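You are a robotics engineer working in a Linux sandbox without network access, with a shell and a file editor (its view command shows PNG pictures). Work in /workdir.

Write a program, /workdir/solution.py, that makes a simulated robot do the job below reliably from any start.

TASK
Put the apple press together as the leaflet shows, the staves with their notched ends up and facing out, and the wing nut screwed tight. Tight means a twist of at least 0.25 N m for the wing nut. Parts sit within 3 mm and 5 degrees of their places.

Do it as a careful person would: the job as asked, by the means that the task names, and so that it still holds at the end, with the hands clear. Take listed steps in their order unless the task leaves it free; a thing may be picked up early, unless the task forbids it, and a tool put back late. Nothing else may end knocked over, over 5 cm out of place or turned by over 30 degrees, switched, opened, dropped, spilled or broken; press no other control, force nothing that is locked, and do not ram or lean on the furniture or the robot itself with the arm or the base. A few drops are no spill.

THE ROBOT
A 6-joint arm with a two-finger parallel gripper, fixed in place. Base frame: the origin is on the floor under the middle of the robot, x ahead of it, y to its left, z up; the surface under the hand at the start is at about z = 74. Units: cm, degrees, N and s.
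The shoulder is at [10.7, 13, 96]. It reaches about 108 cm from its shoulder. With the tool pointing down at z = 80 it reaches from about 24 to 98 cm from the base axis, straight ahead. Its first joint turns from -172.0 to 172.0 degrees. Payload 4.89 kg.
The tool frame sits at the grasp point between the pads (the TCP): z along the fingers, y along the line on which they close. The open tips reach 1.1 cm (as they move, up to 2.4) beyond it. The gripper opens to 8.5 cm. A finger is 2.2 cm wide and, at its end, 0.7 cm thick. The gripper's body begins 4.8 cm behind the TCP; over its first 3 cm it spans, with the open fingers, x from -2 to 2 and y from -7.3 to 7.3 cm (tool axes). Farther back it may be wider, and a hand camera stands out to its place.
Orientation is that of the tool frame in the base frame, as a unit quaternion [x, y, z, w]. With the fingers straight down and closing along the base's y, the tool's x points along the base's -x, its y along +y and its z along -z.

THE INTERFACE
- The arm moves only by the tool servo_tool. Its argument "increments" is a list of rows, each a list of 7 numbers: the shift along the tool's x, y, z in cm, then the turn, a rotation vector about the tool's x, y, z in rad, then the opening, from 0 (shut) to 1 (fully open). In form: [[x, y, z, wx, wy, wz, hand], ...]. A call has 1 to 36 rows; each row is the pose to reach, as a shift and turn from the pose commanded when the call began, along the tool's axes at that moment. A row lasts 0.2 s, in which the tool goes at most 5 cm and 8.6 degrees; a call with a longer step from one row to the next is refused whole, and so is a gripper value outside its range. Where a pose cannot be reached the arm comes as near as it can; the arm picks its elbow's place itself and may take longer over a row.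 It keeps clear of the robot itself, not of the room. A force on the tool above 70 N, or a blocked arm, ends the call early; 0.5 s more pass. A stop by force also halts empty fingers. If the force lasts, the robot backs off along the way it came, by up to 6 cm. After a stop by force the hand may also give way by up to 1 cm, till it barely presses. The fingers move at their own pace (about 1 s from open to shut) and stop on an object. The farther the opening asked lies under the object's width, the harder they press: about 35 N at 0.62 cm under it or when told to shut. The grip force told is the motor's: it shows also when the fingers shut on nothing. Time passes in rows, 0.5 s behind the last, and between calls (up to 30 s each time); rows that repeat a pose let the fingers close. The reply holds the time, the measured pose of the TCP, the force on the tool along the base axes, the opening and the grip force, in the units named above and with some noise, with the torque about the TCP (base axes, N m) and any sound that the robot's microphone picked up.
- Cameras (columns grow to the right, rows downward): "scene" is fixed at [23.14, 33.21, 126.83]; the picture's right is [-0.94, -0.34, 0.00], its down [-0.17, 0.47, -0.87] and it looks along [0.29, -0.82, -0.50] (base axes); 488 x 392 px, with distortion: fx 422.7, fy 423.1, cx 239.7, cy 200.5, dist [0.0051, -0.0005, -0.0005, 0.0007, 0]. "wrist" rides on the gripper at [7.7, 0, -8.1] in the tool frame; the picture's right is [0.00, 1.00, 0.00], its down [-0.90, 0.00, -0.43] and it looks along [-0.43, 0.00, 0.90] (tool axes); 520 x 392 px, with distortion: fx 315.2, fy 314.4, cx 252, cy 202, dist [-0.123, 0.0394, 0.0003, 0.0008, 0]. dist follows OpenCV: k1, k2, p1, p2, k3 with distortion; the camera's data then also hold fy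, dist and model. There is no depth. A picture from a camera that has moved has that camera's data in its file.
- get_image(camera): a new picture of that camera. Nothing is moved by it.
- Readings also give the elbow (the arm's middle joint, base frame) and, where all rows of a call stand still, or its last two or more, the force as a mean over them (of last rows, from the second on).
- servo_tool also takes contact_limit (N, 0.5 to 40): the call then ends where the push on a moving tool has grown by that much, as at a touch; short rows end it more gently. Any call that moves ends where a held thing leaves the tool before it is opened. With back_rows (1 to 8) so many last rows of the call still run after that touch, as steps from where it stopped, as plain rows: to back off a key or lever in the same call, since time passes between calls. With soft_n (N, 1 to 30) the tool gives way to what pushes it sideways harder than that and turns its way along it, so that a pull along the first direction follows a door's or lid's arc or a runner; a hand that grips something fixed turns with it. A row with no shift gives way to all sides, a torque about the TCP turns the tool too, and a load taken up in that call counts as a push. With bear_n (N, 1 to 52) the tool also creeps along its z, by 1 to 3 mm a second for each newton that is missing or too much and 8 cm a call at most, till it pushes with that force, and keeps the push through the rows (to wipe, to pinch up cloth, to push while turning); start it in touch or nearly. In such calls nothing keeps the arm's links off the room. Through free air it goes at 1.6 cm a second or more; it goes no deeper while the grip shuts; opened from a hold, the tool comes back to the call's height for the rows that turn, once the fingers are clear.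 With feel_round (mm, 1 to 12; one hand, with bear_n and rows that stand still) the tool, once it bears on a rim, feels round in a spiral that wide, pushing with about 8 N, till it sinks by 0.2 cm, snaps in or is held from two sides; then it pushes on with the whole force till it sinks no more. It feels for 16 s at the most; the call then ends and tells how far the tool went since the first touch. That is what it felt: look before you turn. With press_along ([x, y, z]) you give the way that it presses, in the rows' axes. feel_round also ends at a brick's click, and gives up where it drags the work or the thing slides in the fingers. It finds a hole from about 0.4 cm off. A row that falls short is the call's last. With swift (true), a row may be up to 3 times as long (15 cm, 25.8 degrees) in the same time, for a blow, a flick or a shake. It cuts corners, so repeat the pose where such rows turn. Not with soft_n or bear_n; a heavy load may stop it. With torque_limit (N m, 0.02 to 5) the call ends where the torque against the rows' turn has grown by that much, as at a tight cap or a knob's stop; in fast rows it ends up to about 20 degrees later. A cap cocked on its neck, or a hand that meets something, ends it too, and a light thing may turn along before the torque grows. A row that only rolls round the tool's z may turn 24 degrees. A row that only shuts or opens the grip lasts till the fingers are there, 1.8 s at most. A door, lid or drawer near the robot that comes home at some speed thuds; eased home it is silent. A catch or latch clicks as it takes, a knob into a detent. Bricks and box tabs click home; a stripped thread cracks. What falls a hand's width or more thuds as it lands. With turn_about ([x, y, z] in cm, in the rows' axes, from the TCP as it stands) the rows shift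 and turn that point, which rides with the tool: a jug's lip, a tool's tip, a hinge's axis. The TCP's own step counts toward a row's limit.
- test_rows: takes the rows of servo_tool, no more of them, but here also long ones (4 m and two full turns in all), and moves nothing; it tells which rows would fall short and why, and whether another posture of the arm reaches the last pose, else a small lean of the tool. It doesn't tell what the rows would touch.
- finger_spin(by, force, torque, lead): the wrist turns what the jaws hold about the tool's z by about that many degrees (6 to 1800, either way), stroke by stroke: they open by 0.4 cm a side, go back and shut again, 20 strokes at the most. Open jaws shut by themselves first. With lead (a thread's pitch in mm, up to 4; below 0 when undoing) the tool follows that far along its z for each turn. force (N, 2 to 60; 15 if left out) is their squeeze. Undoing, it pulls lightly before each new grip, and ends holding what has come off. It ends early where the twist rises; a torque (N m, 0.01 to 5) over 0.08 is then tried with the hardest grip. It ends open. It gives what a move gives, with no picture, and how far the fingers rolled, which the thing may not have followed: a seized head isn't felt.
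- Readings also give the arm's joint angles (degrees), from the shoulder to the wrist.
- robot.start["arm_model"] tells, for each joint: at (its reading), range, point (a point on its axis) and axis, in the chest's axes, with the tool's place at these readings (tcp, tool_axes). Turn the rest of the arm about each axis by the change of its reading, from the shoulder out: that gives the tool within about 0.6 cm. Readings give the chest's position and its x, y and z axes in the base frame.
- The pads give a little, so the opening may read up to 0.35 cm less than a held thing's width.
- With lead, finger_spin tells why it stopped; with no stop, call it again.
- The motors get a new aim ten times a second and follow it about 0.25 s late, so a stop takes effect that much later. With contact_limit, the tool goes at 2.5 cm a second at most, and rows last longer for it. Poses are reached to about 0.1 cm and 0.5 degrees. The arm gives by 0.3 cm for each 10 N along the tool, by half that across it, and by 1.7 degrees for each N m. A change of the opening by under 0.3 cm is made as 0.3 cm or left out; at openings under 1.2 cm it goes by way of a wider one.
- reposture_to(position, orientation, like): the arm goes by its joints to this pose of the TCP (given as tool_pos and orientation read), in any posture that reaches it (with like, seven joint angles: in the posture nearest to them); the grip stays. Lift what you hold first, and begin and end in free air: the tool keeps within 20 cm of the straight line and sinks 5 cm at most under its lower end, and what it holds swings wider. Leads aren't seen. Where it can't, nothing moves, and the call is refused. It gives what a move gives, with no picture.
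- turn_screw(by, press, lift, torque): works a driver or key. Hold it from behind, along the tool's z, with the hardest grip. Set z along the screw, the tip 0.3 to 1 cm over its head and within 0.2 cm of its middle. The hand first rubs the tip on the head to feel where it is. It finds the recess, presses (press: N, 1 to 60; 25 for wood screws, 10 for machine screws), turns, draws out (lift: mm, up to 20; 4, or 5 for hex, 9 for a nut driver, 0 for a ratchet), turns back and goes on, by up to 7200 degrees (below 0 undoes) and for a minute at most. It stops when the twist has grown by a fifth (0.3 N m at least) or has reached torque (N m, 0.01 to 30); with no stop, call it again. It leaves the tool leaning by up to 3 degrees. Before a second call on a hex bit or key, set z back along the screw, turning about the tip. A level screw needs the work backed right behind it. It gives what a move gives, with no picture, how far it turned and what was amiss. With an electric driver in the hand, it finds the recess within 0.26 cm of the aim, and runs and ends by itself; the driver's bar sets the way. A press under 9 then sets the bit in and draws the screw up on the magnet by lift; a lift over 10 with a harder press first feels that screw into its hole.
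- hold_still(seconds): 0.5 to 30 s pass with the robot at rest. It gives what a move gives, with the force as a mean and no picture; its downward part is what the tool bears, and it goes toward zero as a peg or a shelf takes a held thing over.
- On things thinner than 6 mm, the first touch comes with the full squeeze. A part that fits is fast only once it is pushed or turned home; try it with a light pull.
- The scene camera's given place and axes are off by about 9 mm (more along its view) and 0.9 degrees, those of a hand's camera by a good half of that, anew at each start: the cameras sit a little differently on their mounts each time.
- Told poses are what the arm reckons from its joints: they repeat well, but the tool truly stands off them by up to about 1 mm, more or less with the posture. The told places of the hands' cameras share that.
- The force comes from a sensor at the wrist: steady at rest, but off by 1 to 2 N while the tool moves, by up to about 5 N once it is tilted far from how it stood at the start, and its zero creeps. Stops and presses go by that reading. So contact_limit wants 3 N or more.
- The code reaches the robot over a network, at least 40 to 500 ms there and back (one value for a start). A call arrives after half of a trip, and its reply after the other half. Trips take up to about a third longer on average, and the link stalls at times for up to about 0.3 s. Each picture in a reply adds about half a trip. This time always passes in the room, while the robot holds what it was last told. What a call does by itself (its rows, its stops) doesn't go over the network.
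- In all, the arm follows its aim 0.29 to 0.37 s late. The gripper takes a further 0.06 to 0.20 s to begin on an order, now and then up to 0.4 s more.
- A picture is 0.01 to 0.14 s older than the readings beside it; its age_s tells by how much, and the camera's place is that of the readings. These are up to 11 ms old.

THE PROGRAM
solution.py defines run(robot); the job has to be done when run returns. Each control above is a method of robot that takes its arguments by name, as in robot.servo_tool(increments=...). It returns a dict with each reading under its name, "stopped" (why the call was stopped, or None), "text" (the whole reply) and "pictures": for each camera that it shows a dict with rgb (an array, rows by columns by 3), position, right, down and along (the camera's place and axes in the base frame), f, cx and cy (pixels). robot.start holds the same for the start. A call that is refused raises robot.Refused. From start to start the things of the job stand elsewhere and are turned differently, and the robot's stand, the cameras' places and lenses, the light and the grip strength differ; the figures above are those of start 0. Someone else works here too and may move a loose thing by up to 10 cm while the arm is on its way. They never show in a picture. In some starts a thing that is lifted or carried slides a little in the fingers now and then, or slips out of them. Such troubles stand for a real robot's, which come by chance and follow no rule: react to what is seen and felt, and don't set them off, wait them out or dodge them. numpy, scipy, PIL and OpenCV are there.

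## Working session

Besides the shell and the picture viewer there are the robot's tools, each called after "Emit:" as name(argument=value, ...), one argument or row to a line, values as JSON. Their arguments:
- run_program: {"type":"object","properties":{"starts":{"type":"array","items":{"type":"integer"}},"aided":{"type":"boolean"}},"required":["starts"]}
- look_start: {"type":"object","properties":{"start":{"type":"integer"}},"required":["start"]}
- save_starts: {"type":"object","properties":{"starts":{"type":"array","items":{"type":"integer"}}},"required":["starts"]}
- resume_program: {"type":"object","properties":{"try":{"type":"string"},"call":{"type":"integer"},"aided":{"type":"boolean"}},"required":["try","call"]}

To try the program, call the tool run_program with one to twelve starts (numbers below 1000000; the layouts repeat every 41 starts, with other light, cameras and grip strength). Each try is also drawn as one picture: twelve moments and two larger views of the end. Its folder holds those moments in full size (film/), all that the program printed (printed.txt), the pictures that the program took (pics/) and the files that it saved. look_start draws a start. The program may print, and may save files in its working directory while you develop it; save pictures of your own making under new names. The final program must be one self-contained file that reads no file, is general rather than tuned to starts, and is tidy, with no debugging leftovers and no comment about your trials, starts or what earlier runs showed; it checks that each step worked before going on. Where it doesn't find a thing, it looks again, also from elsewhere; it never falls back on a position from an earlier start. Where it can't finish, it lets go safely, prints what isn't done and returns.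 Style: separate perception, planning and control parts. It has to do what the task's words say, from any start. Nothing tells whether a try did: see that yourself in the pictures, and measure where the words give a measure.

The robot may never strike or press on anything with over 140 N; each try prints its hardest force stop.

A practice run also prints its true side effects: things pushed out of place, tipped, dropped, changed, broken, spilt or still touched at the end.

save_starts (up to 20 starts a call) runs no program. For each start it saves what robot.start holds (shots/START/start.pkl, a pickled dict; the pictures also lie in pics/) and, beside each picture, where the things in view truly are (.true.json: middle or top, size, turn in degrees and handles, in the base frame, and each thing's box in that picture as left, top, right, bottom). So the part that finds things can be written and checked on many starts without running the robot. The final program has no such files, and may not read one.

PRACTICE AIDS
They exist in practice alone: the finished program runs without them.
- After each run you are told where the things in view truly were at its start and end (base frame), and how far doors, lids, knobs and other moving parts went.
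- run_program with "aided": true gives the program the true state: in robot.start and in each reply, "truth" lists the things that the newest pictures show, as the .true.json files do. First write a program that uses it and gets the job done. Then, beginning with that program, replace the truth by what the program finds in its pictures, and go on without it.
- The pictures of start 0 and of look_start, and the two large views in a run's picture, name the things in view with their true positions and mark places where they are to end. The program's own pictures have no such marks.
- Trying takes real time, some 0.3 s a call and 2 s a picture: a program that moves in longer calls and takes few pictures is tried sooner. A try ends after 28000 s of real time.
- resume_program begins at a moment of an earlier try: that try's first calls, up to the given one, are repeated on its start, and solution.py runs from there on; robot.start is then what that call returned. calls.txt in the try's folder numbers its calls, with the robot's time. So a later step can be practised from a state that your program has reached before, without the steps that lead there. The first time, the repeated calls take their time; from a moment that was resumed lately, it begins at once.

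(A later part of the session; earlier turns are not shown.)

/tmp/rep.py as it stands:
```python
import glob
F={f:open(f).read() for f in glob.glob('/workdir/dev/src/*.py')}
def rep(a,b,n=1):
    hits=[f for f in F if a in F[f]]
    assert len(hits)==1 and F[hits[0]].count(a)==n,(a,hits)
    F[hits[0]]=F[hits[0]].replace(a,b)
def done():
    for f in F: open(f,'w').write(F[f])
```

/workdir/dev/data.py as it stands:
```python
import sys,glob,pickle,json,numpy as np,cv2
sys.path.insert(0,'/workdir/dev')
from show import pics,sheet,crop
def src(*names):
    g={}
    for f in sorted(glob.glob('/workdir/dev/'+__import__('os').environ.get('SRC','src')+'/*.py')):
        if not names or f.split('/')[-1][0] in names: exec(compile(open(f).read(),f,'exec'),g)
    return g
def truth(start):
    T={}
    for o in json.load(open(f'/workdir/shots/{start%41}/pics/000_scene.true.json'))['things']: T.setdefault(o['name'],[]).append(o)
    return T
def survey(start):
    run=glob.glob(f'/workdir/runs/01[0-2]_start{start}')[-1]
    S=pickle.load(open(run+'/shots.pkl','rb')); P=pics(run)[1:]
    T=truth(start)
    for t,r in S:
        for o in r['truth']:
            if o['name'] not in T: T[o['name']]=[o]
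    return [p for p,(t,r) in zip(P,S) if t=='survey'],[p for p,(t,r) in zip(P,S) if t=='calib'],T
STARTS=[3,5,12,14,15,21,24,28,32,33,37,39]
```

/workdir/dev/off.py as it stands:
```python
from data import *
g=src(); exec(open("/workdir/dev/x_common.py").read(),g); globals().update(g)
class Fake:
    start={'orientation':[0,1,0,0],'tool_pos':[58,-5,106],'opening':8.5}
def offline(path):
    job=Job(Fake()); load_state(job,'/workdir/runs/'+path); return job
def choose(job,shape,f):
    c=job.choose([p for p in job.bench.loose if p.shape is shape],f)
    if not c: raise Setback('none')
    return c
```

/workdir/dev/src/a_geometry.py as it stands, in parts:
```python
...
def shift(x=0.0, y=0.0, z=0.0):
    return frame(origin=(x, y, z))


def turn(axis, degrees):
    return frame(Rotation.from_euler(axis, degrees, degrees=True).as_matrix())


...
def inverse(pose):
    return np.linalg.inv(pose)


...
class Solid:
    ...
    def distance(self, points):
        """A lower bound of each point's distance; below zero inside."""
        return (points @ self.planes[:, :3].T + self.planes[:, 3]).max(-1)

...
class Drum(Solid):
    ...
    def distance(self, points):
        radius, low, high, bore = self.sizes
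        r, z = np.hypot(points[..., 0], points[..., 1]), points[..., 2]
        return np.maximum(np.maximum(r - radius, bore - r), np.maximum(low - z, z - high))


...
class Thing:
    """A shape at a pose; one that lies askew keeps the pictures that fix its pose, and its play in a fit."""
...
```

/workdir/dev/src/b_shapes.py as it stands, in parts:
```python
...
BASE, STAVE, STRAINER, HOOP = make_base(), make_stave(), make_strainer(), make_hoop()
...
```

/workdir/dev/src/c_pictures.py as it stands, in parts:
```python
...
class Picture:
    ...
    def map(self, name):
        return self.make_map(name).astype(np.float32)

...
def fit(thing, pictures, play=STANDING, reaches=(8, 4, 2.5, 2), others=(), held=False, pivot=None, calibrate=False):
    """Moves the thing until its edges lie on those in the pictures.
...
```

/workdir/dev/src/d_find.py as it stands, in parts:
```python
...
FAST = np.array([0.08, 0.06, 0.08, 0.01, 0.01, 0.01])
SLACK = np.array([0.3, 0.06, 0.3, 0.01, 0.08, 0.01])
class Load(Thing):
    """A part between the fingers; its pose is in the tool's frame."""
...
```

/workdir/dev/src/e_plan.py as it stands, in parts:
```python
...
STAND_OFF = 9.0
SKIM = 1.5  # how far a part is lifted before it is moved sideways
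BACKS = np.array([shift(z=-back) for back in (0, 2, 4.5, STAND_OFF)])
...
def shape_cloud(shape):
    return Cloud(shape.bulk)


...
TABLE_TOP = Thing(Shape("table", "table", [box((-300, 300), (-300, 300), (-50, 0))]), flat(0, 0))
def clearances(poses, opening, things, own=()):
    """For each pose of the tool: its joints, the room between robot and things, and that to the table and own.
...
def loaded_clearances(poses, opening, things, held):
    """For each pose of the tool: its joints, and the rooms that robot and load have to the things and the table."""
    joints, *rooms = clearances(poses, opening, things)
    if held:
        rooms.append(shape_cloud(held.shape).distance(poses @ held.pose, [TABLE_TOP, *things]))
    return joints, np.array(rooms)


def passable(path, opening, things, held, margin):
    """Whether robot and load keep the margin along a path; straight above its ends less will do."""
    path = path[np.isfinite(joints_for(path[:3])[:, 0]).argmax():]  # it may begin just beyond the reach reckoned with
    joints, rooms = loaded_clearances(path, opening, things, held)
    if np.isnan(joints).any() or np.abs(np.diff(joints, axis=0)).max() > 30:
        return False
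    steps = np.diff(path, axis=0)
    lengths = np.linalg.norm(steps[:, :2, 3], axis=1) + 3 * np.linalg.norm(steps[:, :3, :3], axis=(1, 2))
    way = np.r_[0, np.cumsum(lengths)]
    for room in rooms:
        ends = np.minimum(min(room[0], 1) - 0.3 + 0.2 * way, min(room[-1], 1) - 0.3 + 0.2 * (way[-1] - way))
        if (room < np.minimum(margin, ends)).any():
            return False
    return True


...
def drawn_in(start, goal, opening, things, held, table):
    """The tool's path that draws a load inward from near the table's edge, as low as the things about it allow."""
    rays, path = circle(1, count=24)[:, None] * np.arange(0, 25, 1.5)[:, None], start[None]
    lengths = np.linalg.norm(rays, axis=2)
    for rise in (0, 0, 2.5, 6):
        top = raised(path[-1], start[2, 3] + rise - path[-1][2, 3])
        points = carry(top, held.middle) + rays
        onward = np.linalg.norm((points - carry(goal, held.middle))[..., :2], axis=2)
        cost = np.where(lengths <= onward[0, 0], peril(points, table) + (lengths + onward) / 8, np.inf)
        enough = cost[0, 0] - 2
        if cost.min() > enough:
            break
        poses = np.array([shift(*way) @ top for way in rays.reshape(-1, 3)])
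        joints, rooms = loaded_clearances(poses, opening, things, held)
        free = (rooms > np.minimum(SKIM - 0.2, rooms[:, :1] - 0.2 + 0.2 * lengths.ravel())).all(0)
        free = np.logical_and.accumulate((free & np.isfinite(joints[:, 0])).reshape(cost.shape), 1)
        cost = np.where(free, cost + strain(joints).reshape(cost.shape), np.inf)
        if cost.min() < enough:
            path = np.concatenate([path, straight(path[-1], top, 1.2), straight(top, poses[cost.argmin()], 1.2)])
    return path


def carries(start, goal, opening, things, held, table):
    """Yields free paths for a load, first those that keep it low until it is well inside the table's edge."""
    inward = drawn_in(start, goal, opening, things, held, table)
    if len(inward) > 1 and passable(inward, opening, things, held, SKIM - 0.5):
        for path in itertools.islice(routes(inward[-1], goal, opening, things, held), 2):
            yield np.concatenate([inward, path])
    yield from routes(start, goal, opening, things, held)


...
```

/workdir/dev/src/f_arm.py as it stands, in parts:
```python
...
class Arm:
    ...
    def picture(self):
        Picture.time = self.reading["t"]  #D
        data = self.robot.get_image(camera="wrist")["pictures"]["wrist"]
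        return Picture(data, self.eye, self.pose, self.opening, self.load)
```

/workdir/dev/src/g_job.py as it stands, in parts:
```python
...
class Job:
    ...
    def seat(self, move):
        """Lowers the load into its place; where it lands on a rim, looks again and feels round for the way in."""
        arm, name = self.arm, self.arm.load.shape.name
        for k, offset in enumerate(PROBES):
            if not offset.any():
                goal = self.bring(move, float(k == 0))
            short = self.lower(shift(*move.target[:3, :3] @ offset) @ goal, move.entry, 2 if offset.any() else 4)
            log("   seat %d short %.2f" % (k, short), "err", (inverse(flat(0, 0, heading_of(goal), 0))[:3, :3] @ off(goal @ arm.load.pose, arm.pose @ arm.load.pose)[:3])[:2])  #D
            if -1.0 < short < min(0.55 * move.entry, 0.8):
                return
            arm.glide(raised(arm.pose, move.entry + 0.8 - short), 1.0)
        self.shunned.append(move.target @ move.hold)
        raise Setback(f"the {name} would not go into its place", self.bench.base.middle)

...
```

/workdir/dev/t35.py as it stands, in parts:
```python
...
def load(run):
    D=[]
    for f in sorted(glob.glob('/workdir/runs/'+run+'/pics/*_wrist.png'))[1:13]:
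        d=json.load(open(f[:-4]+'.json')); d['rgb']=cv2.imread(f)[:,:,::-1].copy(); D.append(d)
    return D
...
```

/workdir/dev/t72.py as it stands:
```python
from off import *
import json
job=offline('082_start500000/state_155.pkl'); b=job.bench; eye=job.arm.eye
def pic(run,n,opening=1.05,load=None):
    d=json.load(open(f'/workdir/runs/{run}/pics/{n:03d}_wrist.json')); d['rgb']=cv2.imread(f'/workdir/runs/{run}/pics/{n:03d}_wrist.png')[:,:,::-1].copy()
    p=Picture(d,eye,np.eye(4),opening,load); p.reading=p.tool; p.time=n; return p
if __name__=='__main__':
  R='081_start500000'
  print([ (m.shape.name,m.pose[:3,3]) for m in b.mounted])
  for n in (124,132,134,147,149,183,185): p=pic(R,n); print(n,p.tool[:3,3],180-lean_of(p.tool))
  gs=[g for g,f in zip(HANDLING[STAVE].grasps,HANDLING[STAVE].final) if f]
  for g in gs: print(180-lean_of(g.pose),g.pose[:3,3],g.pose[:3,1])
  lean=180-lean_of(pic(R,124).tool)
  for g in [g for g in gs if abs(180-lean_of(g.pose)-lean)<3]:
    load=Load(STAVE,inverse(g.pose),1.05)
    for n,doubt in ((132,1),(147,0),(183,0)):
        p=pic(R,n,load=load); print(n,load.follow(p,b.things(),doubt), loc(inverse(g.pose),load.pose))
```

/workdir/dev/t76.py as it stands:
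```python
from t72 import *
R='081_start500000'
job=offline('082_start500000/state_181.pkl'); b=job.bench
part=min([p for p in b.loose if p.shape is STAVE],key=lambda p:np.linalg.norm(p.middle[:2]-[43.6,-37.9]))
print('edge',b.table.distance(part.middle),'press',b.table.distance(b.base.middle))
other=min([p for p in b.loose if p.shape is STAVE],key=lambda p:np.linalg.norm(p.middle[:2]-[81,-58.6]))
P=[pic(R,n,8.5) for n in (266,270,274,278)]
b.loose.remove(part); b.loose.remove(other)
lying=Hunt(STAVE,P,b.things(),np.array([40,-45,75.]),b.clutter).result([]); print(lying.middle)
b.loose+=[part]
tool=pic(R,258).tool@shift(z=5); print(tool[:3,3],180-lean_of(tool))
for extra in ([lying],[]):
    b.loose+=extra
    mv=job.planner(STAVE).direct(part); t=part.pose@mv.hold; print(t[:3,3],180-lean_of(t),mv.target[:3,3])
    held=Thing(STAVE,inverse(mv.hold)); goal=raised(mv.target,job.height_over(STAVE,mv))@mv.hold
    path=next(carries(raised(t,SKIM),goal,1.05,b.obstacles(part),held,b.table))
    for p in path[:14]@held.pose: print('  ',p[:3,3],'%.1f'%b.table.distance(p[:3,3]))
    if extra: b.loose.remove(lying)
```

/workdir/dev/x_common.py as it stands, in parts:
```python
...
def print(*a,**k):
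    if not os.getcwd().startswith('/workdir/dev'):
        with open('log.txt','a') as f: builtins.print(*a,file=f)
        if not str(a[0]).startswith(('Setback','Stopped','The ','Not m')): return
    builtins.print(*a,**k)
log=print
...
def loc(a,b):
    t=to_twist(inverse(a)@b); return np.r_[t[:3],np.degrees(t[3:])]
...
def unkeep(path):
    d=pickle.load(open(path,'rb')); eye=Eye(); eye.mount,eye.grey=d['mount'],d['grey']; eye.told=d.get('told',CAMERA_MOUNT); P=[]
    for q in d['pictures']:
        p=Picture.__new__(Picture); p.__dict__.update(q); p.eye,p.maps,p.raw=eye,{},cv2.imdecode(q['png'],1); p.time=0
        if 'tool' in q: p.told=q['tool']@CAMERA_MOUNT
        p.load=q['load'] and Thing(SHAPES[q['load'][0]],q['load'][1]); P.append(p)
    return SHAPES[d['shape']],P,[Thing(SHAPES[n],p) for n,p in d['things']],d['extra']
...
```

View /workdir/runs/081_start500007/film.png

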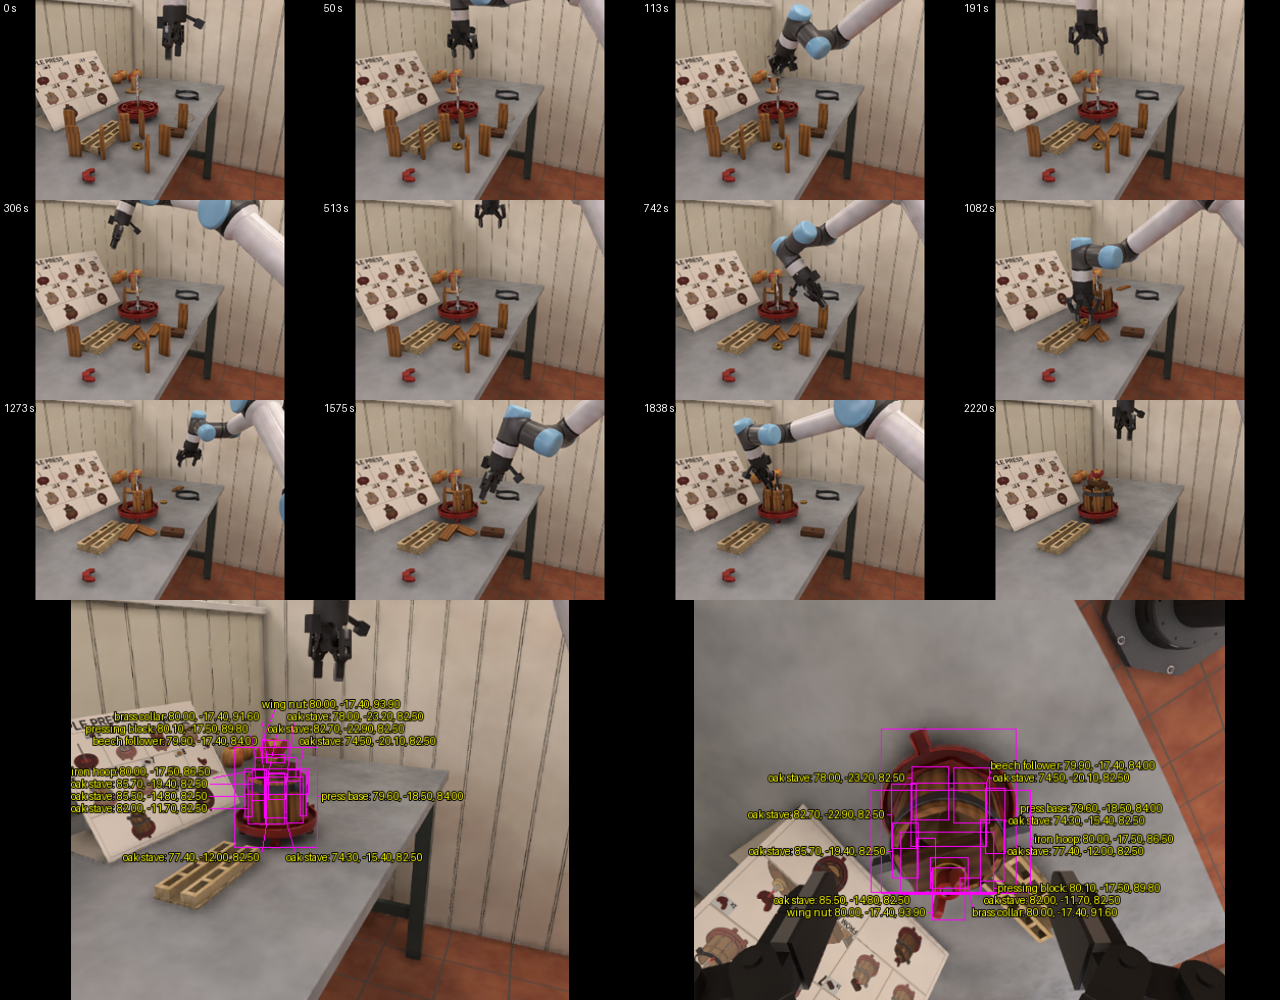

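```bash
cd /workdir/dev; python3 - <<'E'
exec(open('/tmp/rep.py').read())
rep("SKIM = 1.5  #","SKIM = 0.5  #")
rep('''    """For each pose of the tool: its joints, and the rooms that robot and load have to the things and the table."""
    joints, *rooms = clearances(poses, opening, things)
    if held:
        rooms.append(shape_cloud(held.shape).distance(poses @ held.pose, [TABLE_TOP, *things]))
''','''    """For each pose of the tool: its joints, and the rooms to things and table, of the robot and then of its load."""
    joints, *rooms = clearances(poses, opening, things)
    if held:
        rooms += [shape_cloud(held.shape).distance(poses @ held.pose, others) for others in (things, [TABLE_TOP])]
''')
rep('''def passable(path, opening, things, held, margin):
    """Whether robot and load keep the margin along a path; straight above its ends less will do."""''',
'''def passable(path, opening, things, held, margins):
    """Whether robot and load keep the margins to things and table along a path; above its ends less will do."""''')
rep("    for room in rooms:\n        ends =","    for room, margin in zip(rooms, itertools.cycle(margins)):\n        ends =")
rep("opening, things, held, margin):\n                yield","opening, things, held, (margin, margin)):\n                yield")
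rep("free = (rooms > np.minimum(SKIM - 0.2, rooms[:, :1] - 0.2 + 0.2 * lengths.ravel())).all(0)","free = (rooms > np.minimum(1.3, rooms[:, :1] - 0.2 + 0.2 * lengths.ravel()))[::2].all(0)")
rep("passable(inward, opening, things, held, SKIM - 0.5)","passable(inward, opening, things, held, (1.0, SKIM / 2))")
rep('''        """Lowers the load into its place; where it lands on a rim, looks again and feels round for the way in."""
''','''        """Lowers the load into its place; where it lands on a rim, looks again and feels round for the way in.

        The hand has to get down too far for a rim even if a slide in the fingers was wrongly seen.
        """
''')
rep('''            if -1.0 < short < min(0.55 * move.entry, 0.8):
''','''            slide = inverse(arm.load.pose)[2, 3] - move.hold[2, 3]
            if -1.0 < short < min(0.55 * move.entry, 0.8) and short + slide < max(0.65 * move.entry, 1.0):
''')
done()
E
python3 t76.py | grep -v hunt | head -12
cat > t78.py <<'E'
"""in-hand estimator on logged staves: options cached, then scored under several rules"""
from off import *
import re
from multiprocessing import Pool
num=lambda s:np.array([float(x) for x in re.findall(r'-?\d+\.?\d*(?:e-?\d+)?',s)])
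def cases():
    for f in sorted(glob.glob('/workdir/runs/*/log.txt')):
        if int(f.split('/')[-2][:3])<52: continue
        d=os.path.dirname(f); H=sorted(glob.glob(d+'/held_*.pkl'),key=lambda x:int(re.findall(r'\d+',x)[-1])); k=0; L=[l for l in open(f) if re.match(r'  held|   seat|Setback|\w[\w ]* \[',l)]
        if sum(l.startswith('  held') or 'wrong way round' in l for l in L)!=len(H): continue
        for i,l in enumerate(L):
            if 'wrong way round' in l: k+=1
            if l.startswith('  held'):
                k+=1
                if L[i-1].startswith('stave') and i+1<len(L) and L[i+1].startswith('   seat 0') and num(L[i+1])[1]<0.8: yield H[k-1],num(l)[5]-num(L[i+1])[1],num(l)[4]
def options(load,picture,others):
    down=-picture.tool[2,:3]*[1,0,1]
    def sight(depth,angle,play,reaches):
        seen=Thing(load.shape,shift(*depth*down)@turn('y',angle)@load.pose)
        return fit(seen,[picture],play,reaches,others,held=True,pivot=inverse(load.pose)[:3,3]),seen
    O=[(0,sight(0,0,FAST,(3,2))[0],load.pose)]
    for depth in np.arange(.2,1.7,.2):
        s,seen=sight(depth,0,FAST,(4,2)); O.append((.05,s,shift(*((seen.middle-load.middle)@down)*down)@load.pose))
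    for depth,angle in itertools.product((0,.5),(0,-5,5,-12,12)):
        s,seen=sight(depth,angle,SLACK,(6,3,2)); O.append((.15,s,seen.pose))
    return O
def one(c):
    shape,P,things,pose=unkeep(c[0]); P[0].load=Load(STAVE,pose,1.05)
    return c,np.array([(pen,s,*loc(pose,p)[[1,2,3]],inverse(p)[2,3]-inverse(pose)[2,3]) for pen,s,p in options(P[0].load,P[0],things)])
if __name__=='__main__':
    C=list(cases()); C=[c for k,c in enumerate(C) if abs(c[1])>.12 or k%3==0]; print(len(C))
    pickle.dump(Pool(2).map(one,C),open('/tmp/inhand.pkl','wb'))
E
time python3 t78.py
```

```text
edge -7.846060010429198 press -24.104064204755097
[ 40.83 -45.12  75.18]
[ 43.44 -37.79  84.65] 32.16465378261594
[ 43.28 -37.36  85.53] 31.999077801780516 [ 52.43 -59.71  77.  ]
   [ 43.57 -37.96  78.49] -7.8
   [ 43.57 -37.96  82.49] -7.8
   [ 43.57 -37.96  86.48] -7.8
   [ 43.57 -37.96  90.47] -7.8
   [ 45.   -41.01  91.08] -11.0
   [ 46.35 -44.02  91.48] -14.2
   [ 47.69 -47.13  91.7 ] -17.3
   [ 48.98 -50.27  91.71] -20.5
137
real	0m23.356s
user	0m42.837s
sys	0m0.524s
```

```bash
cd /workdir; ls; ls dev; wc -l dev/src/*; diff -r dev/src dev/src_v10
```

```text
dev
pics
runs
shots
solution.py
start0
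v
0000_held.jpg
0132_held.jpg
0147_held.jpg
0183_held.jpg
build.py
data.py
final_1.py
final_2.py
final_3.py
final_4.py
final_5.py
geo.py
go.sh
judge.py
lib0.py
off.py
p50.py
rep.py
rep2.py
sheet.py
show.py
src
src_v1
src_v10
src_v2
src_v3
src_v4
src_v5
src_v6
src_v7
src_v8
src_v9
strip.py
survey_run.py
t10.py
t11.py
t12.py
t13.py
t14.py
t15.py
t16.py
t17.py
t18.py
t19.py
t2.py
t20.py
t21.py
t22.py
t23.py
t24.py
t25.py
t26.py
t27.py
t28.py
t29.py
t3.py
t30.py
t31.py
t32.py
t33.py
t34.py
t35.py
t36.py
t37.py
t4.py
t40.py
t41.py
t42.py
t43.py
t44.py
t45.py
t46.py
t47.py
t48.py
t49.py
t5.py
t50.py
t51.py
t52.py
t53.py
t54.py
t55.py
t56.py
t57.py
t58.py
t59.py
t6.py
t60.py
t61.py
t62.py
t63.py
t64.py
t65.py
t7.py
t70.py
t71.py
t72.py
t73.py
t74.py
t75.py
t76.py
t77.py
t78.py
t8.py
t9.py
t_base.py
t_dims.py
tab.py
vis.py
x1.py
x2.py
x3.py
x_common.py
x_end.py
x_probe.py
   243 dev/src/a_geometry.py
   189 dev/src/b_shapes.py
   286 dev/src/c_pictures.py
   375 dev/src/d_find.py
   655 dev/src/e_plan.py
   124 dev/src/f_arm.py
   626 dev/src/g_job.py
  2498 total
diff -r dev/src/e_plan.py dev/src_v10/e_plan.py
14c14
< SKIM = 0.5  # how far a part is lifted before it is moved sideways
---
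> SKIM = 1.5  # how far a part is lifted before it is moved sideways
335c335
<     """For each pose of the tool: its joints, and the rooms to things and table, of the robot and then of its load."""
---
>     """For each pose of the tool: its joints, and the rooms that robot and load have to the things and the table."""
338c338
<         rooms += [shape_cloud(held.shape).distance(poses @ held.pose, others) for others in (things, [TABLE_TOP])]
---
>         rooms.append(shape_cloud(held.shape).distance(poses @ held.pose, [TABLE_TOP, *things]))
342,343c342,343
< def passable(path, opening, things, held, margins):
<     """Whether robot and load keep the margins to things and table along a path; above its ends less will do."""
---
> def passable(path, opening, things, held, margin):
>     """Whether robot and load keep the margin along a path; straight above its ends less will do."""
351c351
<     for room, margin in zip(rooms, itertools.cycle(margins)):
---
>     for room in rooms:
376c376
<             if passable(np.concatenate([start[None], *legs]), opening, things, held, (margin, margin)):
---
>             if passable(np.concatenate([start[None], *legs]), opening, things, held, margin):
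450c450
<         free = (rooms > np.minimum(1.3, rooms[:, :1] - 0.2 + 0.2 * lengths.ravel()))[::2].all(0)
---
>         free = (rooms > np.minimum(SKIM - 0.2, rooms[:, :1] - 0.2 + 0.2 * lengths.ravel())).all(0)
461c461
<     if len(inward) > 1 and passable(inward, opening, things, held, (1.0, SKIM / 2)):
---
>     if len(inward) > 1 and passable(inward, opening, things, held, SKIM - 0.5):
diff -r dev/src/g_job.py dev/src_v10/g_job.py
397,400c397
<         """Lowers the load into its place; where it lands on a rim, looks again and feels round for the way in.
< 
<         The hand has to get down too far for a rim even if a slide in the fingers was wrongly seen.
<         """
---
>         """Lowers the load into its place; where it lands on a rim, looks again and feels round for the way in."""
407,408c404
<             slide = inverse(arm.load.pose)[2, 3] - move.hold[2, 3]
<             if -1.0 < short < min(0.55 * move.entry, 0.8) and short + slide < max(0.65 * move.entry, 1.0):
---
>             if -1.0 < short < min(0.55 * move.entry, 0.8):
```

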